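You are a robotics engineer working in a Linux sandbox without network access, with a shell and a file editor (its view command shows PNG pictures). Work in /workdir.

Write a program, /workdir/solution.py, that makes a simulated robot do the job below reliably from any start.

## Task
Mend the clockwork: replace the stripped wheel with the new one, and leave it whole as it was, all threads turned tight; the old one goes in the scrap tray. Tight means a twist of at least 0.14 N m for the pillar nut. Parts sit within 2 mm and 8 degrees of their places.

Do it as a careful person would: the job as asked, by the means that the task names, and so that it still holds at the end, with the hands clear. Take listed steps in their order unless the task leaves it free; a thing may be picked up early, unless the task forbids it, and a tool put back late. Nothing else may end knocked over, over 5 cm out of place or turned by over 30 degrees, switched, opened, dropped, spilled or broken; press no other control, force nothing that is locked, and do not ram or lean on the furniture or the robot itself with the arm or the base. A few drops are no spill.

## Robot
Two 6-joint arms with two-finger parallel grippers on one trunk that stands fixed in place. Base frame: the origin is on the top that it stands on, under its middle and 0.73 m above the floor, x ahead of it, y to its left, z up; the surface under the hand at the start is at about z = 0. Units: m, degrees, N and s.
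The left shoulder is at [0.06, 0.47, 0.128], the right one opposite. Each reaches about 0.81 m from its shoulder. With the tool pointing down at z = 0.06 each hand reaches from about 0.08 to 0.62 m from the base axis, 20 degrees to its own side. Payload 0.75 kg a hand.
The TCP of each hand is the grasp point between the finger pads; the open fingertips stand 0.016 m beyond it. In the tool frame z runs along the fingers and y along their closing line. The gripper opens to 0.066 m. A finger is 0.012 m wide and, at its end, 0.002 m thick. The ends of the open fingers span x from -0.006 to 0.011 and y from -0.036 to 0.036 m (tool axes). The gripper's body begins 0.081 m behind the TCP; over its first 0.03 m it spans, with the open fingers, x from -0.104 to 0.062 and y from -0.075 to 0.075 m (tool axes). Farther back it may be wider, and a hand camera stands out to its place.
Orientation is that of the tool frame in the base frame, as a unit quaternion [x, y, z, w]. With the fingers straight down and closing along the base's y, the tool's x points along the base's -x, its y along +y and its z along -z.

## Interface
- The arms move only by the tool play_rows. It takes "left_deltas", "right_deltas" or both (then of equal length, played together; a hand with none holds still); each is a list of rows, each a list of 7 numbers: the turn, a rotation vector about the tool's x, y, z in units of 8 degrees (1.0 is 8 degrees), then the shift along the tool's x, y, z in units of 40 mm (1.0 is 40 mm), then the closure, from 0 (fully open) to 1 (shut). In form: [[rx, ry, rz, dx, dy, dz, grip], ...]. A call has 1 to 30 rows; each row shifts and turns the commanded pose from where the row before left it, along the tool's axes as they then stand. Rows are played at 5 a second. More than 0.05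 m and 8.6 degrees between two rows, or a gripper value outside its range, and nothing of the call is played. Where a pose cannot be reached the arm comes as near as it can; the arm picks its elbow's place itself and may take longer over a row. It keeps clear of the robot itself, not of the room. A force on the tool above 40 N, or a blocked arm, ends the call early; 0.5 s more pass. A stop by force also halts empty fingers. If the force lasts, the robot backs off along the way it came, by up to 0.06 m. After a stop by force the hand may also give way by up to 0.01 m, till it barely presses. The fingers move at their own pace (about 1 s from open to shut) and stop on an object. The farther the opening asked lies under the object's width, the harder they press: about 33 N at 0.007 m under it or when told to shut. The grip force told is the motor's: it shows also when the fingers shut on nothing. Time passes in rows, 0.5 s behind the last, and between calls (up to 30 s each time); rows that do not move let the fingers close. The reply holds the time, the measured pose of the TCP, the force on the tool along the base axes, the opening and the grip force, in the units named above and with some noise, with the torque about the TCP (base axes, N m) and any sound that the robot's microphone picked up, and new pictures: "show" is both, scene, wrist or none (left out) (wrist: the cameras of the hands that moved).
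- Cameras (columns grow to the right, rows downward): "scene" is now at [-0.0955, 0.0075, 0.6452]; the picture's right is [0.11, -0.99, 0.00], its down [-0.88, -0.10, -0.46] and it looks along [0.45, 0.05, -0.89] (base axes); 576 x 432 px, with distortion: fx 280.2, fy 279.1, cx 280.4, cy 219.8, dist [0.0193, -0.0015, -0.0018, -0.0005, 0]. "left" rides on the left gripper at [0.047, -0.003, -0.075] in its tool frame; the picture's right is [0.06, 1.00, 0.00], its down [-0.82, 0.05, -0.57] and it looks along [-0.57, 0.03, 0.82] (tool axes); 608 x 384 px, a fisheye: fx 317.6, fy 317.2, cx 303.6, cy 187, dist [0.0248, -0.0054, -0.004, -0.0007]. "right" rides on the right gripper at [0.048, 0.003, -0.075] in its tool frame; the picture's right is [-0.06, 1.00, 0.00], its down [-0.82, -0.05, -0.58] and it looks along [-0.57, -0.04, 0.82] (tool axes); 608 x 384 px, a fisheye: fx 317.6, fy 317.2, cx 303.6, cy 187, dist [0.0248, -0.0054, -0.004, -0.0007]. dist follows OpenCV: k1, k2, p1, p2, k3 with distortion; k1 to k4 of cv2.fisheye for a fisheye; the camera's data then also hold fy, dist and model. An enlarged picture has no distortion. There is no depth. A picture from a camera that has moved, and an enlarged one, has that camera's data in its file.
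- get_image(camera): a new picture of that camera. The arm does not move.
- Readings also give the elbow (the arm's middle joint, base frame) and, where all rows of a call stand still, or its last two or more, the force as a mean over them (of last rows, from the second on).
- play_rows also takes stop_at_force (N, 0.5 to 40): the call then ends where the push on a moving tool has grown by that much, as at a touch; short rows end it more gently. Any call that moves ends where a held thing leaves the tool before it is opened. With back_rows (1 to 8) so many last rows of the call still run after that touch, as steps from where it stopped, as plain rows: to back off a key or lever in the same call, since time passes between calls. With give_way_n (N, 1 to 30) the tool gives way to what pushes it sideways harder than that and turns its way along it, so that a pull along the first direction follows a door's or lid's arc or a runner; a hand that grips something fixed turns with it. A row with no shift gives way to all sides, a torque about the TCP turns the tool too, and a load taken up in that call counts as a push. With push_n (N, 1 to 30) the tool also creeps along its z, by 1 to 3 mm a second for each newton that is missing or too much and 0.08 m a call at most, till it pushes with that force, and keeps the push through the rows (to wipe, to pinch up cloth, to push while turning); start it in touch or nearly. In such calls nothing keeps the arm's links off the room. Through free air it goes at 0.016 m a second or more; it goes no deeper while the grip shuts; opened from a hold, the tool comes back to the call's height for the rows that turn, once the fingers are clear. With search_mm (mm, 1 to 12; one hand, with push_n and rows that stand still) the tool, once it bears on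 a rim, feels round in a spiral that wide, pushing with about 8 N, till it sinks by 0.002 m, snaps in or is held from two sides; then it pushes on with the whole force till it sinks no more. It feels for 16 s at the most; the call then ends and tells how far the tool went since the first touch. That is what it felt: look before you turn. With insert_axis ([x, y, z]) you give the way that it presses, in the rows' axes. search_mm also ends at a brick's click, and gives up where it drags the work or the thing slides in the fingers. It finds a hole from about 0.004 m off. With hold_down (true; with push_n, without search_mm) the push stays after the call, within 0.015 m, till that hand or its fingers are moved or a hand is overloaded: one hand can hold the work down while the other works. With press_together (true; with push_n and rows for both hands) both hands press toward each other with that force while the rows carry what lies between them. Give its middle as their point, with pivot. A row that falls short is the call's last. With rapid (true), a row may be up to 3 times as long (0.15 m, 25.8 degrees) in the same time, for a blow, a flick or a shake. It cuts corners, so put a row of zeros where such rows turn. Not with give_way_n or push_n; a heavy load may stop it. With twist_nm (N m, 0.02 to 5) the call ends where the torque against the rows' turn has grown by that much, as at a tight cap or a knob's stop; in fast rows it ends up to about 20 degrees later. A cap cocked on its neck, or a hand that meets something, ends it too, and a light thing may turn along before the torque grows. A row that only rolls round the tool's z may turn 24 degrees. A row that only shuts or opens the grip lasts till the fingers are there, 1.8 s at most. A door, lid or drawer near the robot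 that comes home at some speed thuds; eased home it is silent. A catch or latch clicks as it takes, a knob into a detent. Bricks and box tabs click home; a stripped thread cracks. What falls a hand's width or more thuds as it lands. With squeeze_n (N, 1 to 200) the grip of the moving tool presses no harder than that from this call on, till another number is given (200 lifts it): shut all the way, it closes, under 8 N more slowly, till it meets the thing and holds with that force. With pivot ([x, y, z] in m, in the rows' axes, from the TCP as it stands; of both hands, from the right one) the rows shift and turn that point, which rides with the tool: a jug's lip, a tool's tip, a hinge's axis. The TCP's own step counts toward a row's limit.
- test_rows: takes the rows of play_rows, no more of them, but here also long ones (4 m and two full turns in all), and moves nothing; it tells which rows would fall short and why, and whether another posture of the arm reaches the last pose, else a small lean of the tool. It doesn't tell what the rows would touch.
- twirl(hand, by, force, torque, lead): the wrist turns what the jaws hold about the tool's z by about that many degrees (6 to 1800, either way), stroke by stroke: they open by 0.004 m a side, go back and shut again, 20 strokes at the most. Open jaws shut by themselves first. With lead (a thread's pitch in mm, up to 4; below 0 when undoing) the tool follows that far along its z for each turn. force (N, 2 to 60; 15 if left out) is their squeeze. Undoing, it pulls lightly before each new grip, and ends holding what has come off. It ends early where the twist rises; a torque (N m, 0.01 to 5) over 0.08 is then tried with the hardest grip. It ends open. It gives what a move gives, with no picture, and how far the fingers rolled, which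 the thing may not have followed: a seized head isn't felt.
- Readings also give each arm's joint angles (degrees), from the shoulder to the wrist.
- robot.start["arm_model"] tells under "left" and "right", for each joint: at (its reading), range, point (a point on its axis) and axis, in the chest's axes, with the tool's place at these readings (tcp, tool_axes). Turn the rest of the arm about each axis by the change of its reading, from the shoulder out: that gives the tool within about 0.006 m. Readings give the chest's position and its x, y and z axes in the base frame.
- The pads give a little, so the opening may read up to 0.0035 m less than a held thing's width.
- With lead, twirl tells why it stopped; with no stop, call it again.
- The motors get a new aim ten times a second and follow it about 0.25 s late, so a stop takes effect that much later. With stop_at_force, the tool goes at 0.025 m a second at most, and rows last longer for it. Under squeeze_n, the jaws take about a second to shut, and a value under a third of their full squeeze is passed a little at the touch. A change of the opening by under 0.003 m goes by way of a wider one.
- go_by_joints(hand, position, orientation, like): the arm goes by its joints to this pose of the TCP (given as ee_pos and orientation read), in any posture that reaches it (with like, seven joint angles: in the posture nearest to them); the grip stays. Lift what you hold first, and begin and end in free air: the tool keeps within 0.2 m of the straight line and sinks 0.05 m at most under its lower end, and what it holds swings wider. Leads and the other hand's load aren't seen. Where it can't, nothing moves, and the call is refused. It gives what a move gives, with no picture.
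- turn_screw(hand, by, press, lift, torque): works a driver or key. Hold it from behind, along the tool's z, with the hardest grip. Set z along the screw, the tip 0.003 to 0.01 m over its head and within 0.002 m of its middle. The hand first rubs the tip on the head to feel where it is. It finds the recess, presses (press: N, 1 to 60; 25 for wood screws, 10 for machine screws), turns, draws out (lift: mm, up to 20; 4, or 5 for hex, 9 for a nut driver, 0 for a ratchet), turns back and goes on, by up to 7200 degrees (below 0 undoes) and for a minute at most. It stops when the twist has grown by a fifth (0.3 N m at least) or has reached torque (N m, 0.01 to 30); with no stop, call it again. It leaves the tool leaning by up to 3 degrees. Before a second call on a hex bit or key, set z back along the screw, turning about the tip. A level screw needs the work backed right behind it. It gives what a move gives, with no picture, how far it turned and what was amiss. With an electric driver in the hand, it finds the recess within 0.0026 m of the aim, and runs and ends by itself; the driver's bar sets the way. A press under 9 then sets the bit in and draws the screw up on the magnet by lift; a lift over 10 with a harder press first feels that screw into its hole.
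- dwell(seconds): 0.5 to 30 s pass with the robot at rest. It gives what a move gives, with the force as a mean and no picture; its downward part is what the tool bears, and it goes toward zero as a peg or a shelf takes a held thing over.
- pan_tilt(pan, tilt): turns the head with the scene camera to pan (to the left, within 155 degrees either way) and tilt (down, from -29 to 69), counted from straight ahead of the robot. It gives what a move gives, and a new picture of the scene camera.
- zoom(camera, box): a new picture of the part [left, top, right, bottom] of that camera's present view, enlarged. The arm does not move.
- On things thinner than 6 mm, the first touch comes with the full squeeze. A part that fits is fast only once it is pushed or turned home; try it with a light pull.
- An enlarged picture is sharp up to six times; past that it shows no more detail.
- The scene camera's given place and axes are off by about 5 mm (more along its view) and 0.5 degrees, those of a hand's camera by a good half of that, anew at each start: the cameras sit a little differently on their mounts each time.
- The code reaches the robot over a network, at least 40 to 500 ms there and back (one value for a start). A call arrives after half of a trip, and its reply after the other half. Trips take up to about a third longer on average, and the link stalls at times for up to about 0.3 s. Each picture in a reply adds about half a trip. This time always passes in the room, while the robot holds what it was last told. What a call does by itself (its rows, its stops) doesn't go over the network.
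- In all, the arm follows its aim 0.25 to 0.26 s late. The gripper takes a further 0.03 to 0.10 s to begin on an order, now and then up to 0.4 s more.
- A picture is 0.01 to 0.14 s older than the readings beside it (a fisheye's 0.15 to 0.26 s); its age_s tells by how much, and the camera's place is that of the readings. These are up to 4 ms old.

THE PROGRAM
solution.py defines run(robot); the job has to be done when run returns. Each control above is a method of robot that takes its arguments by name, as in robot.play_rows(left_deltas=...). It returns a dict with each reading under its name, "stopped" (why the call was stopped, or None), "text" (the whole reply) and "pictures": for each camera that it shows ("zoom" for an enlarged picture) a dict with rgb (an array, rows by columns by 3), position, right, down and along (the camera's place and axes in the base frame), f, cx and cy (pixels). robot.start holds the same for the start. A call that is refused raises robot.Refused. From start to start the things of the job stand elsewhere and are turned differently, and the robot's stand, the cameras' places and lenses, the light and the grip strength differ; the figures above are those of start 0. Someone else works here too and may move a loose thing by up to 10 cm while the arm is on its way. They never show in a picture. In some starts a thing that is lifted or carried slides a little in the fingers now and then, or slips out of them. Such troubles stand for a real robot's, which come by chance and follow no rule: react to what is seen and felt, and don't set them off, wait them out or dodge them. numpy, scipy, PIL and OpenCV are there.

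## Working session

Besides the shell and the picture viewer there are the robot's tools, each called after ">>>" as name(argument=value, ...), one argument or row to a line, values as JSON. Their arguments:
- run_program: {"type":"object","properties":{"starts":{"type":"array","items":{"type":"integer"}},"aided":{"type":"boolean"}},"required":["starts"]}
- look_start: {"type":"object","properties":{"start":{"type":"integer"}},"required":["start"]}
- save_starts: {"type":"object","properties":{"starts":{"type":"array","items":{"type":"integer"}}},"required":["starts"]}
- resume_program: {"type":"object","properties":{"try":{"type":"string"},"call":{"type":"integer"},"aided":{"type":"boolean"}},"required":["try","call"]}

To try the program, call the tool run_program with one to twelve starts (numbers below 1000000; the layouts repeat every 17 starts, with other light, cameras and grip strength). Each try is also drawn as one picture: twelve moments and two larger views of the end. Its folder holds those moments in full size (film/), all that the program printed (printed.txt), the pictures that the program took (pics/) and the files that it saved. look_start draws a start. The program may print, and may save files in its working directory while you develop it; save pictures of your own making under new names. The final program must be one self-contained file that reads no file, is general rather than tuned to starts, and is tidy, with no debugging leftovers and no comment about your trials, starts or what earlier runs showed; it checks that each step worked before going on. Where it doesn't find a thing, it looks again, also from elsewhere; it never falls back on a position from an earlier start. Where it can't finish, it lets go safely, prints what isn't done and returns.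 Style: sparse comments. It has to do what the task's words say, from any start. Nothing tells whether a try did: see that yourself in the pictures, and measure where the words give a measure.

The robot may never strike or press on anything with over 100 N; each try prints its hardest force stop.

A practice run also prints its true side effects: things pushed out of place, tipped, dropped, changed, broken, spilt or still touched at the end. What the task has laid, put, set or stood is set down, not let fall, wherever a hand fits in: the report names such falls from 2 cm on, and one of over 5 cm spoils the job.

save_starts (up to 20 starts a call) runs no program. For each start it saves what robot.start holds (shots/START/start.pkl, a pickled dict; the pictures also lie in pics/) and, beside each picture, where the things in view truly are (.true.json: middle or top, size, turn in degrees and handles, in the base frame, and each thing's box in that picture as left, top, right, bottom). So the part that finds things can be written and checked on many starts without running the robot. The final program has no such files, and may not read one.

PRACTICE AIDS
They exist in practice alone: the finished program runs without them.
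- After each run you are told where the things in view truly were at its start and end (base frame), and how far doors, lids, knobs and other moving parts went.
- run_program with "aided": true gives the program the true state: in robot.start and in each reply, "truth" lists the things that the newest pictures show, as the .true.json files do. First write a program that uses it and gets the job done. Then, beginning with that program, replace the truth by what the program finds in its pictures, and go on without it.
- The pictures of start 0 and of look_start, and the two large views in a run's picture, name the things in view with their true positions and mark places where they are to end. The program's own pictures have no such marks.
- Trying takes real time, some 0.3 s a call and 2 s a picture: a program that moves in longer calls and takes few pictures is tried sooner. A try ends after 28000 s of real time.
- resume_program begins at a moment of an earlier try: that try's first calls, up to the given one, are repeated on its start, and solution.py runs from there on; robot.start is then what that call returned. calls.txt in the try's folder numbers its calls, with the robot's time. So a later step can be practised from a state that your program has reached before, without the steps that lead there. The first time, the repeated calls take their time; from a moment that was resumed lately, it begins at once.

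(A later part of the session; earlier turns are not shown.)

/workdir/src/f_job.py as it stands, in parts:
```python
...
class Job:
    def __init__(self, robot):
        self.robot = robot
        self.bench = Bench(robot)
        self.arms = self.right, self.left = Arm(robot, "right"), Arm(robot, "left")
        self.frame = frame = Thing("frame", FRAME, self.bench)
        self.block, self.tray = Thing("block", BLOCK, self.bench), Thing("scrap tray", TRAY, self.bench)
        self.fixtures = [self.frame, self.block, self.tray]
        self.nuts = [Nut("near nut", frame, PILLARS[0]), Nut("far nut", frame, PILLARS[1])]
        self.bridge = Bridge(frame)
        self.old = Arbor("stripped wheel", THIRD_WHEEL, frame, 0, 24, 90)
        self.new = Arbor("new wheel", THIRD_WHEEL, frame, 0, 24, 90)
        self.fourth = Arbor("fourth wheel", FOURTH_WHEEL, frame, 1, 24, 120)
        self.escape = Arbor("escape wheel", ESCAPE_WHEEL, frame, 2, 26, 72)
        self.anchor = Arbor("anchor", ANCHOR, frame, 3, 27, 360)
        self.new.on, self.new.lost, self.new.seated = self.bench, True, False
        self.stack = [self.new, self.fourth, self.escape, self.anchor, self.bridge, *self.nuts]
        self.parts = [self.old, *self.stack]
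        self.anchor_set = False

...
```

```bash
cd /workdir && cat dev/harness.py dev/e20.py dev/e21.py dev/mk.sh dev/ed.py dev/ov.sh dev/tr.sh dev/dr.py dev/mv.py dev/replay.py dev/evs.py dev/mkset.py dev/tru.py; ls runs
```

```text
import pickle as _pk, time as _tm, glob as _gl, os as _os
np.set_printoptions(precision=2, suppress=True, linewidth=200)
_REC=[None]
def trace(*a):
    with open('trace.txt','a') as f: print('[%d]'%(_REC[0].n if _REC[0] else 0),*[('%.2f'%x if isinstance(x,float) else x) for x in a],file=f)
class Rec:
    def __init__(s,robot,n=0):
        s._r=robot; s.start=robot.start; s.Refused=robot.Refused; s.n=n; s.f=open('log.pkl','wb'); s.note=None; s._put('start',{},robot.start); _REC[0]=s; s.truth=robot.start.get('truth')
    def _put(s,name,k,r):
        r=dict(r); r['pictures']={c:{**p,'rgb':cv2.imencode('.jpg',p['rgb'][...,::-1],[cv2.IMWRITE_JPEG_QUALITY,98,cv2.IMWRITE_JPEG_SAMPLING_FACTOR,cv2.IMWRITE_JPEG_SAMPLING_FACTOR_444])[1]} for c,p in (r.get('pictures') or {}).items()}
        _pk.dump(dict(n=s.n,name=name,args=k,reply=r,note=s.note,wall=_tm.time()),s.f); s.f.flush(); s.note=None
    def __reduce__(s): return (int,())
    def __getattr__(s,name):
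        fn=getattr(s._r,name)
        def call(**k):
            s.n+=1
            try: r=fn(**k)
            except s.Refused as e:
                trace('REFUSED',name,e); raise
            s._put(name,k,r)
            if r.get('truth'): s.truth=r['truth']
            odd=[l for l in r['text'].split('\n') if not l.startswith(('time','left_','right_','chest','head pan','right joints allow','left joints allow','stops so far')) and 'f, cx and cy' not in l]
            if odd or r['stopped']: trace('  TEXT',name,odd,r['stopped'])
            return r
        return call
def keep(tag,**k):
    with open('keep.pkl','ab') as f: _pk.dump(dict(n=_REC[0].n,tag=tag,**k),f)
def _enc(o,memo):
    if isinstance(o,Rec): return ('@rec',)
    if isinstance(o,np.ndarray) and o.size>1e5 and o.dtype!=bool: return ('@h',str(o.dtype),np.clip(o,-6e4,6e4).astype('float16'))
    for k,v in globals().items():
        if k.isupper() and v is o and isinstance(o,list): return ('@g',k)
    if isinstance(o,(list,tuple)): return ('@s',type(o).__name__,[_enc(x,memo) for x in o])
    if isinstance(o,dict): return ('@d',[(k,_enc(v,memo)) for k,v in o.items()])
    if type(o).__name__ in globals() and hasattr(o,'__dict__') and not isinstance(o,Rotation):
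        if id(o) in memo: return ('@r',memo[id(o)])
        memo[id(o)]=len(memo); return ('@o',type(o).__name__,memo[id(o)],_enc(o.__dict__,memo))
    return ('@v',o)
def _dec(e,memo):
    t=e[0]
    if t=='@rec': return _REC[0]
    if t=='@h': return e[2].astype(e[1])
    if t=='@g': return globals()[e[1]]
    if t=='@s': return (list if e[1]=='list' else tuple)(_dec(x,memo) for x in e[2])
    if t=='@d': return {k:_dec(v,memo) for k,v in e[1]}
    if t=='@r': return memo[e[1]]
    if t=='@o':
        o=object.__new__(globals()[e[1]]); memo[e[2]]=o; o.__dict__.update(_dec(e[3],memo)); return o
    return e[1]
def checkpoint(tag,state):
    _pk.dump(_enc(state,{}),open('cp_%d.pkl'%_REC[0].n,'wb')); trace('CHECKPOINT',tag)
def restore(robot,run,n):
    rec=Rec(robot,n)
    return rec,_dec(_pk.load(open(_gl.glob('/workdir/runs/%s/cp_%d.pkl'%(run if isinstance(run,str) else '%03d_*'%run,n))[0],'rb')),{})
def true_pose(name,k=0):
    t=[t for t in _REC[0].truth if t['name']==name and 'centre' in t][k]
    return shift(*np.array(t['centre'][:2])*1000)@turn(Z,t['yaw']+90)
def tr(*names):
    for t in _REC[0].truth or []:
        if any(n in t['name'] for n in names) and 'centre' in t: trace('   TRUE',t['name'],np.array(t['centre'])*1e3,np.array(t['foot_top_z'])*1e3,t['yaw'],t['tilt'])
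def trace_note(a):
    _REC[0].note=('look',a.pose,a.mount,a.gap,a.part.name if a.part else None,a.part.local if a.part else None)
_K=[0]
def trace_step(j,action,part):
    checkpoint('',j); trace('=== STEP',_K[0],action.__name__,part.name); _K[0]+=1
def revive(robot,run,n,first):
    """An old-style checkpoint, as a Job of today."""
    rec,o=restore(robot,run,n)
    rec.start=_pk.load(open('/workdir/runs/%s/log.pkl'%first,'rb'))['reply']
    j=Job(rec); j.bench.__dict__.update(o.bench.__dict__)
    m={id(o.bench):j.bench,id(o.right):j.right,id(o.left):j.left}
    new={t.name:t for t in [j.frame,j.block,j.tray,*j.parts]}; old=[o.frame,o.block,o.tray,*o.parts]
    for t in old: m[id(t)]=new[t.name]
    for t in old:
        q=new[t.name]; q.on,q.local,q.lost=m[id(t.on)],t.local,False; q.seated=t.on is o.frame
    for a in (o.right,o.left): m[id(a)].__dict__.update({**a.__dict__,'part':a.part and m[id(a.part)]})
    return rec,j
_run=run
def run(robot):
    _run(Rec(robot))
def true_of(j,part):
    key={'near nut':'pillar nut','far nut':'pillar nut','bridge':'train bridge','anchor':'blue anchor'}.get(part.name,part.name)
    ts=[t for t in _REC[0].truth or [] if t['name']==key and 'centre' in t]
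    if 'nut' in key:
        other=[n for n in j.nuts if n is not part][0]
        ts=sorted(ts,key=lambda t:-norm(np.array(t['centre'])*1e3-other.at))
        ts=[t for t in ts if norm(np.array(t['centre'])*1e3-other.at)>10]
    return ts[0] if ts else None
ASSIST=True
class Dev(Job):
    def pick(s,part,picture,near,reach,known):
        t=true_of(s,part)
        keep('hunt',part=part.name,near=np.array(near),reach=reach,camera=picture.camera,covered=np.packbits(picture.covered>0),known=[(x.name,x.pose) for x in s.others(part)],true=t,believed=None if part.local is None else part.pose)
        if not ASSIST: return Job.pick(s,part,picture,near,reach,known)
        if t is None: return Fit(np.eye(4))
        c=np.array(t['centre'])*1e3; trace('   true',c,t['tilt'])
        if not picture.shows(carry(inv(picture.camera),[c]))[0]: return Fit(np.eye(4))
        fold=lambda a:min(a,180-a) if 'nut' in part.name else a
        f=max(picture.hunt(part,c,12,known),key=lambda f:f.score-abs(fold(tilt_of(f.pose))-fold(t['tilt']))/100)
        trace('   assisted',f.score)
        return Fit(f.pose,0.9)
    def drop(s,part):
        arm=part.on; rng=s.rng; s.dropped.append(part.name); s.tries=0
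        if rng.random()<0.5: to=shift(*rng.normal(0,9,2),rng.uniform(0,10))@arm.pose
        else:
            goal=s.tray if part is s.old else s.block
            to=s.raised(arm,shift(*(goal.pose-arm.pose)[:2,3]*rng.uniform(.15,1.05))@arm.pose)
        s.travel(arm,to); trace('=== DROP',part.name,part.at,carry(inv(s.frame.pose),part.at))
        arm.open_to(arm.gap+9); arm.open_to(0)
        raise Trouble('dropped')
    def next_step(s):
        step=Job.next_step(s)
        if step is None: return None
        action,part=step
        if _REC[0].n>LIMIT: return None
        if action==s.put_away and part.name not in s.dropped: return s.drop,part
        if action==s.put_back and part is s.new and part.name not in s.dropped: return s.take,part
        bad=[p for p in s.parts if p.lost or p.astray]
        s.tries+=bool(bad)
        if bad and s.tries>4:
            trace('=== GIVEN UP',bad[0].name); p=bad[0]; s.parts.remove(p)
            if p in s.stack: s.stack.remove(p)
            if p is s.old: p.on=s.tray
            p.lost=False
            return s.next_step()
        return step
LIMIT=1050
def trace_step(j,action,part):
    rng=j.rng; j.rng=None; checkpoint('',j); j.rng=rng; trace('=== STEP',_K[0],action.__name__,part.name); _K[0]+=1
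def run(robot):
    rec=Rec(robot); j=Dev(rec); j.dropped=[]; j.tries=0; j.rng=np.random.default_rng(int(abs(robot.start['left_ee_pos'][0])*1e5))
    j.unfold()
    for _ in range(3):
        try: j.work(); break
        except Trouble: pass
    j.finish()
#!/bin/bash
cd /workdir; cat src/[a-z]_*.py dev/harness.py dev/$1.py > solution.py; python3 -c "import ast;ast.parse(open('solution.py').read())"; date
def sub(path,old,new,count=1):
    p='/workdir/src/'+path; s=open(p).read()
    assert s.count(old)>=1,(path,old[:60])
    assert count!=1 or s.count(old)==1,('many',path,old[:60])
    open(p,'w').write(s.replace(old,new))
def between(path,start,end,new):
    p='/workdir/src/'+path; s=open(p).read(); a=s.index(start); b=s.index(end,a+1) if end else len(s)
    open(p,'w').write(s[:a]+new+s[b:])
#!/bin/bash
# ov.sh run start : steps and troubles in one paragraph
f=$(ls -d /workdir/runs/$(printf %03d $1)_start$2)/trace.txt
echo "== $2"; grep "=== STEP\|TROUBLE\|stopped in" $f | sed 's/=== STEP //; s/TEXT play_rows .*\] stopped/stopped/; s/; the commanded.*//; s/the \(right\|left\) arm was stopped.*//; s/take_off/off/; s/put_away/away/; s/put_back/back/; s/ wheel//; s/  */ /g' | cut -c1-${W:-110} | tr '\n' ';' | cut -c1-${WW:-2500}; echo
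#!/bin/bash
# tr.sh run start fromcall tocall [exclude]
f=$(ls -d /workdir/runs/$(printf %03d $1)_start$2)/trace.txt
awk -v a=$3 -v b=$4 '{n=substr($1,2)+0} n>=a && n<=b' $f | grep -v "stops so far\|TEXT test_rows .'every\|CHECKPOINT" | grep -v "${5:-settle\|glide\|lower\|closed}" | sed 's/  */ /g; s/\[ /[/g' | cut -c1-${W:-150}
# dr.py run:start : steps, drops, where things landed, troubles
import sys,re; from rd import *
for run in sys.argv[1:]:
    out=[];last=None
    for l in open(folder(run)+'/trace.txt'):
        l=re.sub(' +',' ',l.strip()); n=l.split()[0]
        if '=== DROP' in l: out.append('\n'+n+' DROP '+l.split('DROP ')[1].split('[')[0]+str(np.array(l.split('[')[-1][:-1].split(),float).round().astype(int)))
        elif '=== STEP' in l and ' drop ' not in l: out.append(n+' '.join(l.split()[4:6]).replace('take_off','off').replace('put_',''))
        elif 'TROUBLE' in l and 'dropped' not in l: out.append('!'+re.sub('the |right | wheel','',l.split('TROUBLE ')[1])[:48].replace('is not where it should be','missing'))
        elif 'GIVEN' in l: out.append('GIVEN UP')
        elif ' true [' in l:
            t=l.split('true ')[1].replace('.','')
            if t!=last: out.append('@'+t); last=t
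    print('==',run,*out)
# mv.py run:start:call ... : hand pictures side by side, with the held part as believed
from views import *
from vis import draw
import sys
SH={'anchor':ANCHOR,'bridge':BRIDGE,'escape wheel':ESCAPE_WHEEL,'fourth wheel':FOURTH_WHEEL,'new wheel':THIRD_WHEEL,'stripped wheel':THIRD_WHEEL,'near nut':NUT,'far nut':NUT}
ims=[];C={}
for a in sys.argv[1:]:
    run,n=a.rsplit(':',1); L=C.get(run) or C.setdefault(run,load(run,False))
    e=[e for e in L if e['name']=='zoom' and e['n']>=int(n)][0]
    p=Picture(dec(e['reply']['pictures']['zoom'])); it=[]
    if isinstance(e['note'],tuple):
        p=getpic(e)
        if e['note'][4]: it=[(SH[e['note'][4]],inv(p.mount)@e['note'][5])]
    im=cv2.resize(draw(p,it),(400,400*p.size[1]//p.size[0]),interpolation=cv2.INTER_AREA); im=cv2.copyMakeBorder(im,0,400-len(im),0,0,0)
    cv2.putText(im,'%s:%d'%(run,e['n']),(3,14),0,.5,(255,255,0),1); ims.append(im)
while len(ims)%4 and len(ims)>4: ims.append(0*ims[0])
cv2.imwrite('../pics/a.png',np.vstack([np.hstack(ims[k:k+4]) for k in range(0,len(ims),4)])[...,::-1])
# replay.py run:start : feed logged replies to the program till the calls differ in kind (catches slips of the pen early)
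import sys,os; from rd import *
L=load(sys.argv[1],False); os.makedirs('/tmp/rp',exist_ok=True); os.chdir('/tmp/rp'); os.system('rm -f /tmp/rp/*')
class Done(Exception): pass
class R:
    class Refused(Exception): pass
    start=L[0]['reply']; k=0
    def __getattr__(s,name):
        def call(**a):
            R.k+=1
            while L[R.k]['name']!=name:
                if name=='test_rows': R.k-=1; return dict(text='every row is in reach',stopped=None)
                if name=='play_rows' and L[R.k]['name']=='zoom' and L[R.k]['args']['camera']!='scene':
                    R.k-=1; return [e for e in L[:R.k+1] if e['name']=='play_rows'][-1]['reply']
                R.k+=1
            if R.k>int(sys.argv[2]): raise Done()
            r=L[R.k]['reply']
            for p in r['pictures'].values(): dec(p)
            return r
        return call
for p in R.start['pictures'].values(): dec(p)
g={}; exec(open('/workdir/solution.py').read(),g)
try: g['run'](R())
except Done: pass
from views import *
from vis import draw
import sys,multiprocessing as mp
cv2.setNumThreads(1)
class RB: start=load('22:38',False)[0]['reply']
J=Job(RB); TH={t.name:t for t in J.fixtures+J.parts}
S=pickle.load(open('/tmp/hunts.pkl','rb'))
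def prep(k):
    p=Picture(dec(dict(k['shot']))); p.camera=k['camera']; p.covered[:]=np.unpackbits(k['covered'])[:p.covered.size].reshape(p.covered.shape)
    return p,TH[k['part']],[s for n,T in k['known'] for s in placed(TH[n].shapes,T)]
def judge(k,p,part,f):
    c=np.array(k['true']['centre'])*1e3; eye=p.camera[:3,3]; m=carry(f.pose,part.middle)
    fold=lambda a:min(a,180-a) if 'nut' in part.name else a
    return norm(np.cross(unit(m-eye),c-eye)),fold(tilt_of(f.pose))-fold(k['true']['tilt']),m[2]-c[2]
def one(i):
    k=S[i]; p,part,known=prep(k); fs=sorted(p.hunt(part,k['near'],k['reach'],known),key=lambda f:-f.score)
    there=p.shows(carry(inv(p.camera),[np.array(k['true']['centre'])*1e3]))[0]
    return there,[(f.score,*judge(k,p,part,f),f.pose) for f in fs]
if __name__=='__main__':
    R=mp.Pool(2).map(one,range(len(S))); pickle.dump(R,open('/tmp/res.pkl','wb'))
    for head in (True,False):
        print('HEAD' if head else 'HAND')
        for kind in ('nut','bridge','anchor','wheel'):
            I=[i for i,k in enumerate(S) if k['head']==head and kind in k['part']]
            lim=22 if head else 16
            print(' ',kind,'false',sorted([round(R[i][1][0][0],2) for i in I if not R[i][0]])[-6:])
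            out=[]
            for i in I:
                if R[i][0]:
                    b=R[i][1][0]; good=[r for r in R[i][1] if r[1]<lim and abs(r[2])<9]
                    out.append('%.2f'%b[0] if good and good[0] is b else '#%d:%.2f(%s|%s)'%(i,b[0],'t%+d'%b[2] if b[1]<lim else 'far','%.2f'%good[0][0] if good else '-'))
            print('     true',*out)
# collects the hunts of assisted runs into /tmp/hunts.pkl
from views import *
import sys
S=[]
for run in sys.argv[1:]:
    L={e['n']:e for e in load(run,False)}; f=open(folder(run)+'/keep.pkl','rb'); seen=set()
    while True:
        try: k=pickle.load(f)
        except EOFError: break
        e=L[k['n']]; t=k['true']
        if t is None or not e['reply'].get('truth') or (isinstance(e['note'],tuple) and e['note'][4]): continue
        key=(k['part'],tuple(np.round(np.array(t['centre'])*300)),tuple(np.round(k['near']/15)),e['args']['camera'],round(heading(k['camera'][:3,0])/30))
        if key in seen: continue
        seen.add(key); S.append({**k,'run':run,'shot':e['reply']['pictures']['zoom'],'head':e['args']['camera']=='scene'})
pickle.dump(S,open('/tmp/hunts.pkl','wb')); print(len(S))
import sys
from rd import *
last=None
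for e in load(sys.argv[1],False):
    if int(sys.argv[3])<=e['n']<=int(sys.argv[4]):
        cur=[(np.round(np.array(t['centre'])*1e3).astype(int).tolist(),t['yaw'],t['tilt']) for t in e['reply'].get('truth') or [] if sys.argv[2] in t['name'] and 'centre' in t]
        if cur and cur!=last: print(e['n'],*cur,e['reply'].get('right_finger_gap'),end=' | '); last=cur
print()
002_start0
003_start0
004_start0
005_start0
006_start0
007_start0
008_start0
009_start0
009_start1
009_start2
010_start2
011_start0
012_start0
013_start0
014_start0
015_start18
015_start19
015_start20
015_start23
015_start24
015_start26
015_start27
015_start28
015_start29
015_start31
015_start32
015_start33
016_start19
016_start23
016_start24
016_start28
016_start29
016_start31
016_start32
016_start33
017_start0
017_start23
017_start28
017_start31
018_start0
019_start0
020_start0
021_start28
021_start31
021_start35
021_start36
022_start37
022_start38
022_start39
022_start45
```

```bash
cd /workdir && for t in frame block scrap; do echo $t; cat runs/0{15,16,21,22}_*/trace.txt | grep "oblong $t" | sed 's/scrap tray/tray/' | awk '{printf "%s ",$4}' | tr ' ' '\n' | sort -n | uniq -c | awk '{printf "%s x%s, ",$2,$1}'; echo; done; grep -h "free by" runs/022_*/trace.txt | awk '{printf "%s ",$4}'; echo; grep -h filled runs/02*/trace.txt | awk '{printf "%s ",$3}'; cat dev/e20.py
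```

```text
frame
0.09 x1, 0.10 x14, 0.11 x5, 0.12 x2, 0.13 x5, 0.14 x2, 0.18 x2, 0.26 x1, 0.27 x2, 0.28 x1, 0.29 x1, 0.30 x1, 0.31 x2, 0.32 x2, 0.33 x1, 0.44 x1, 0.59 x4, 0.60 x14, 0.61 x1, 0.62 x2, 0.63 x1, 0.64 x1, 0.65 x2, 0.66 x1, 0.67 x11, 0.68 x15, 0.69 x28, 0.70 x7, 0.71 x4, 
block
0.45 x6, 0.46 x2, 0.47 x5, 0.71 x1, 0.75 x2, 0.78 x19, 0.79 x2, 0.80 x5, 0.87 x1, 0.88 x5, 0.89 x37, 0.90 x4, 0.91 x3, 
scrap
0.30 x1, 0.32 x1, 0.33 x2, 0.35 x2, 0.37 x1, 0.38 x1, 0.40 x2, 0.41 x1, 0.42 x2, 0.55 x1, 0.61 x10, 0.62 x5, 0.63 x23, 0.64 x3, 0.65 x6, 0.66 x16, 0.67 x4, 0.68 x14, 0.69 x2, 
5.50 3.54 3.55 5.81 5.41 3.48 4.35 5.03 7.05 4.26 6.83 4.19 6.15 6.37 1.13 5.38 4.84 6.19 4.65 5.44 4.05 1.77 3.95 5.72 4.65 2.50 6.99 4.56 4.62 6.63 1.44 5.83 4.67 4.86 2.55 3.18 6.46 4.54 
0.05 0.05 0.03 0.04 0.00 0.01 0.01 0.01 _run=run
def run(robot):
    _run(Rec(robot))
```

View /workdir/start0/pics/000_scene.png

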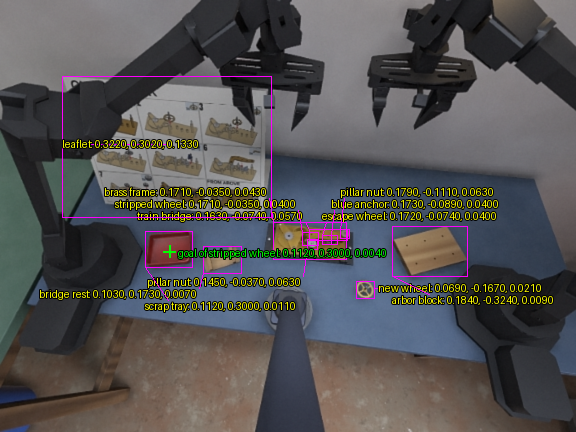

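```bash
cd /workdir && ls pics | head -50; ls runs/002_start0 runs/002_start0/pics | head -40
```

```text
a.png
all.png
b.png
runs/002_start0:
calls.txt
film
film.png
pics
printed.txt
solution.py

runs/002_start0/pics:
000_left.json
000_left.png
000_right.json
000_right.png
000_scene.json
000_scene.png
001_zoom.json
001_zoom.png
002_zoom.json
002_zoom.png
003_zoom.json
003_zoom.png
004_zoom.json
004_zoom.png
005_zoom.json
005_zoom.png
006_zoom.json
006_zoom.png
007_zoom.json
007_zoom.png
008_zoom.json
008_zoom.png
```

```bash
cd /workdir && cat runs/002_start0/calls.txt | cut -c1-150
```

```text
1 0.1 s zoom
2 0.4 s zoom
3 0.6 s zoom
4 0.8 s zoom
5 1.0 s zoom
6 1.3 s zoom
7 1.5 s zoom
8 1.7 s zoom
```

View /workdir/runs/002_start0/pics/001_zoom.png

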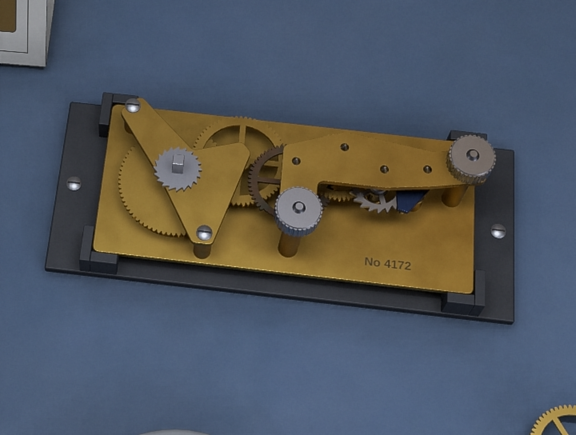

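```bash
cd /workdir && python3 -c "
import cv2,numpy as np
ims=[cv2.resize(cv2.imread('runs/002_start0/pics/%03d_zoom.png'%k),(576,432)) for k in (2,3,4,5,6,7)]
cv2.imwrite('pics/a.png',np.vstack([np.hstack(ims[:3]),np.hstack(ims[3:])]))"
```

```text
(no output)
```

View /workdir/pics/a.png

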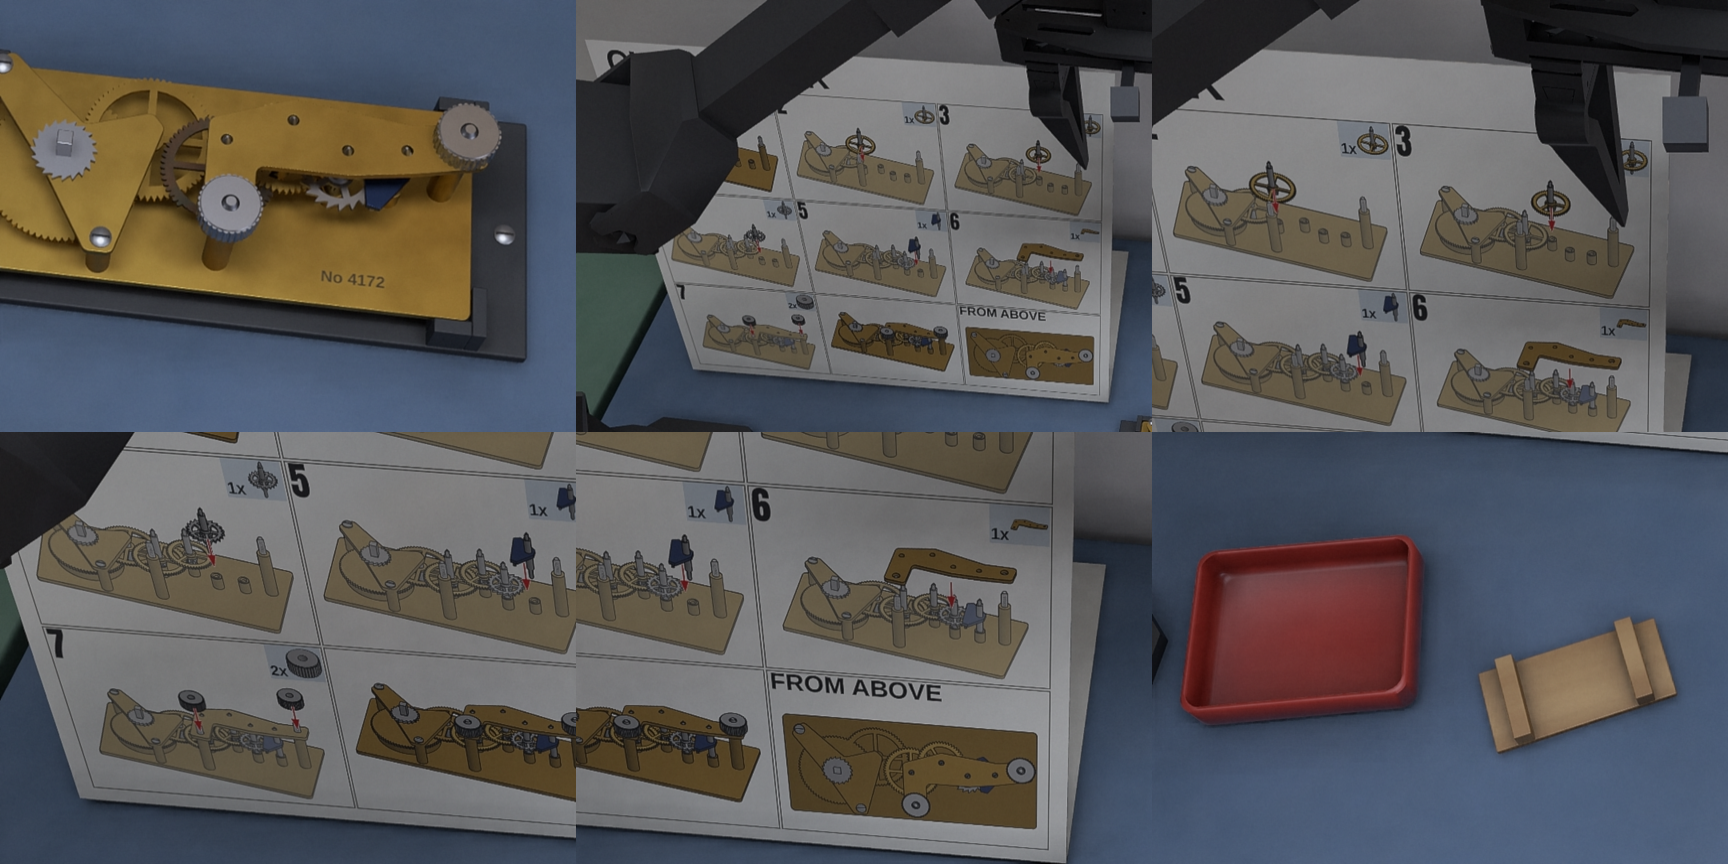

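```bash
cd /workdir && cp -r src src_v022 && cd dev && for s in 28 31 35 36; do ./ov.sh 21 $s; done; ./ov.sh 17 31; ./ov.sh 16 31; python3 dr.py 22:37 22:38 22:39 22:45
```

```text
== 28
[18] 0 off far nut;[87] 1 away far nut;[103] 2 off near nut;[185] TROUBLE the fingers missed the near nut;[189] 3 off near nut;[210] TROUBLE the fingers missed the near nut;[214] 4 off near nut;[241] TROUBLE the fingers missed the near nut;[245] 5 off near nut;[270] TROUBLE the fingers missed the near nut;[274] 6 off near nut;[297] TROUBLE the fingers missed the near nut;[301] 7 off near nut;[322] TROUBLE the fingers missed the near nut;[326] 8 off near nut;[350] TROUBLE the fingers missed the near nut;[354] 9 off near nut;[377] TROUBLE the fingers missed the near nut;[381] 10 off near nut;[407] TROUBLE the fingers missed the near nut;[411] 11 off near nut;[433] TROUBLE the fingers missed the near nut;[437] 12 off near nut;[466] TROUBLE the fingers missed the near nut;[470] 13 off near nut;[494] TROUBLE the fingers missed the near nut;[498] 14 off near nut;[519] TROUBLE the fingers missed the near nut;[523] 15 off near nut;[546] TROUBLE the fingers missed the near nut;[550] 16 off near nut;[577] TROUBLE the fingers missed the near nut;[581] 17 off near nut;[610] TROUBLE the fingers missed the near nut;

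== 31
[14] 0 off far nut;[80] 1 away far nut;[96] 2 off near nut;[161] 3 away near nut;[178] 4 off bridge;[193] 5 away bridge;[210] 6 off anchor;[226] 7 away anchor;[255] 8 off escape;[271] 9 away escape;[294] 10 off fourth;[309] 11 away fourth;[331] 12 off stripped;[348] 13 away stripped;[402] TROUBLE the left hand cannot get there;[404] TROUBLE ;[408] 14 away stripped;[429] 15 back new;[479] 16 back fourth;[516] 17 back escape;[553] 18 back anchor;[589] 19 back bridge;[607] stopped in row 1 (right hand): the held thing left the tool;[607] TROUBLE ;[612] 20 back bridge;[656] 21 back near nut;[780] 22 back far nut;[903] 23 set_anchor anchor;

== 35
[14] 0 off far nut;[78] 1 away far nut;[94] 2 off near nut;[157] 3 away near nut;[173] 4 off bridge;[187] 5 away bridge;[202] 6 off anchor;[218] 7 away anchor;[239] 8 off escape;[254] 9 away escape;[279] 10 off fourth;[294] 11 away fourth;[316] 12 off stripped;[340] 13 away stripped;[363] 14 back new;[401] 15 back fourth;[447] 16 back escape;[486] 17 back anchor;[531] 18 back bridge;[581] 19 back near nut;[703] 20 back far nut;[833] 21 set_anchor anchor;

== 36
[14] 0 off far nut;[78] 1 away far nut;[94] 2 off near nut;[162] 3 away near nut;[178] 4 off bridge;[194] 5 away bridge;[209] 6 off anchor;[227] 7 away anchor;[249] 8 off escape;[264] 9 away escape;[287] 10 off fourth;[304] 11 away fourth;[327] 12 off stripped;[353] 13 away stripped;[375] 14 back new;[415] 15 back fourth;[450] 16 back escape;[487] 17 back anchor;[526] 18 back bridge;[568] 19 back near nut;[691] 20 back far nut;[709] stopped in row 5 (right hand): the force on the tool passed its limit at 45 N (the readings are from aft;[709] TROUBLE ;[713] 21 back far nut;[734] TROUBLE the fingers missed the far nut;[738] 22 back far nut;[889] TROUBLE the far nut is still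 on its thread;[893] 23 back far nut;[1027] 24 set_anchor anchor;[1047] stopped in row 1 (right hand): the held thing left the tool;[1047] TROUBLE ;[1051] 25 set_anchor anchor;[1145] TROUBLE the anchor stands askew;[1149] 26 set_anchor anchor;

== 31
[14] 0 off_nut ['far nut'];[78] stopped in row 11 (right hand): the held thing left the tool;

== 31

== 22:37 @[ 285 -125 21] 0 [18]off far 
[98] DROP far nut [  5 -99  91] @[176 -84 10] 0 [108]take far !far nut missing [128]take far !something is in way of hand [145]off near 
[230] DROP near nut [-24  -8  87] @[107 -23 5] 180 [241]off bridge 
[261] DROP bridge [ -27 -158   92] @[ 145 -136 19] 22 [271]take far @[176 -84 10] 0 !something is in way of hand [305]take far !arm was stopped: stopped in row 6 (hand): held t @[175 -86 10] 0 [336]take far !something is in way of hand [373]take far !something is in way of hand GIVEN UP GIVEN UP [390]off anchor 
[416] DROP anchor [  5 -18 111] @[103 -4 8] 81 [427]take anchor !anchor missing @[104 -4 8] 90 [455]take anchor [482]away anchor @[103 -2 8] 90 [511]take anchor !anchor missing [527]take anchor !anchor missing GIVEN UP [544]off escape 
[563] DROP escape wheel [  0 -38 107] @[172 -24 40] 1 [573]take escape [604]away escape !block missing [616]away escape !block missing [626]away escape !block missing [640]away escape !block missing !arm was stopped: out of reach !arm was stopped: out of reach !arm was stopped: out of reach !arm was stopped: out of reach !arm was stopped: out of reach !arm was stopped: out of reach !arm was stopped: out of reach !arm was stopped: out of reach !arm was stopped: out of reach !arm was stopped: out of reach !arm was stopped: out of reach !arm was stopped: out of reach !arm was stopped: out of reach !arm was stopped: out of reach !arm was stopped: out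 of reach !arm was stopped: out of reach !arm was stopped: out of reach !arm was stopped: out of reach !arm was stopped: out of reach !arm was stopped: out of reach !arm was stopped: out of reach !arm was stopped: out of reach !arm was stopped: out of reach !arm was stopped: out of reach !arm was stopped: out of reach !arm was stopped: out of reach !arm was stopped: out of reach !arm was stopped: out of reach !arm was stopped: out of reach !arm was stopped: out of reach
== 22:38 @[280 -68 21] 0 [16]off far 
[86] DROP far nut [ -14 -172   93] @[ 158 -257 23] 0 [97]take far [122]away far [137]off near 
[208] DROP near nut [ -27 -188   97] @[ 144 -273 23] 0 [219]take near [243]away near [258]off bridge 
[278] DROP bridge [ -9 -37  94] @[ 209 -116 21] 33 [288]take bridge !frame missing [317]take bridge !frame missing [345]take bridge !frame missing [372]take bridge !frame missing GIVEN UP [400]off anchor 
[422] DROP anchor [ -23 -187  113] @[ 87 -93 8] 80 [436]take anchor [461]away anchor @[ 260 -273 8] 81 [480]take anchor !anchor missing [500]take anchor !anchor missing [520]take anchor !anchor missing GIVEN UP [536]off escape 
[557] DROP escape wheel [  3 -53  87] @[ 178 -151 31] 105 [567]take escape !escape missing [588]take escape !escape does not come free [626]off escape !escape missing @[ 180 -151 35] 99 [644]take escape [670]away escape @[ 307 -257 11] 60 [689]take escape !escape missing GIVEN UP [710]off fourth 
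[731] DROP fourth wheel [ -5 -49  82] @[ 289 -136 14] 48 [742]take fourth [766]away fourth [787]off stripped 
[807] DROP stripped wheel [-1  2 69] [817]away stripped !stripped missing @[136 254 21] 37 [844]take stripped [869]away stripped !stripped missing @[134 252 21] 37 [897]take stripped [921]away stripped !stripped missing @[134 255 21] 37 [950]take stripped [974]away stripped [994]take new 
[1010] DROP new wheel [ 82 -34 106] @[ 279 -129 17] 37 [1023]take new [1047]away new
== 22:39 @[ 52 -176 21] 0 [16]off far 
[87] DROP far nut [ 16 -89  90] @[ 167 -132 15] 123 [100]take far [126]away far @[ 245 -182 5] 180 [145]off near 
[225] DROP near nut [-25 -14  86] @[146 -61 24] 180 [235]take near !something is in way of hand [251]take near !something is in way of hand [267]off bridge !bridge does not come free [294]off bridge 
[314] DROP bridge [  7 -29  95] @[237 -52 12] 163 [329]take near @[146 -61 24] 180 !near nut missing [370]take near !something is in way of hand [398]take near !something is in way of hand [427]take near !something is in way of hand GIVEN UP GIVEN UP [459]off anchor 
[479] DROP anchor [   5 -255  114] @[ 226 -157 8] 90 [495]take anchor [519]away anchor @[ 325 -139 67] 53 @[ 326 -174 8] 90 [537]take anchor @[ 328 -170 36] 85 [560]away anchor @[ 312 -100 70] 53 @[ 311 -131 8] 90 [578]take anchor [600]away anchor @[ 302 -160 8] 90 [619]take anchor [641]away anchor @[ 296 -146 8] 90 GIVEN UP [658]off escape 
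[679] DROP escape wheel [   2 -194  114] @[ 192 -191 11] 120 [695]take escape [716]away escape @[ 319 -145 11] 60 [733]take escape [757]away escape [779]off fourth 
[802] DROP fourth wheel [  8 -26  71] @[162 -90 31] 123 [817]take fourth [846]away fourth !something lies on spot [862]away fourth @[ 336 -134 12] 123 [879]take fourth [903]away fourth @[ 349 -239 14] 49 [920]take fourth [944]away fourth @[ 107 -222 14] 49 [965]take fourth [987]away fourth [1011]off stripped 
[1033] DROP stripped wheel [-2 -1 74] @[168 -45 36] 37 [1048]take stripped !stripped missing
== 22:45 @[ 77 -252 17] 38 [17]take new 
[45] DROP new wheel [ -88 -310   57] @[ 36 -281 17] 37 [56]take new [79]away new [101]off far 
[173] DROP far nut [  1 -76  86] @[72 22 5] 180 [184]off near 
[259] DROP near nut [-12  -6  82] @[159 59 63] 1 [269]take near !near nut missing @[155 56 63] 1 [300]take near !near nut does not come free [333]off near !something is in way of hand [373]off near !something is in way of hand [396]off near !something is in way of hand [421]off near !something is in way of hand [447]off near !something is in way of hand [470]off near !something is in way of hand [492]off near !something is in way of hand [516]off near !something is in way of hand [537]off near !something is in way of hand [558]off near !near nut missing @[160 38 24] 0 [604]take near !something is in way of hand [621]take near !near nut missing GIVEN UP [637]off bridge 
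[661] DROP bridge [ -53 -207   94] @[ 119 -143 20] 0 [671]take bridge [696]away bridge [712]off anchor 
[733] DROP anchor [  1 -60  71] @[148 -14 27] 90 [743]take anchor [770]away anchor @[292 -30 63] 44 @[301 -41 8] 90 [792]take anchor @[296 -44 29] 79 [817]away anchor @[ 336 -116 8] 80 [838]take anchor [863]away anchor @[251 -12 8] 81 [881]take anchor !anchor missing GIVEN UP [904]off escape 
[927] DROP escape wheel [ 10 -31  79] @[188 25 30] 119 [937]take escape [964]away escape @[ 338 -108 11] 60 [986]take escape @[ 336 -110 36] 61 [1012]away escape @[ 155 -196 82] 1 [1050]off fourth @[315 -38 21] 0
```

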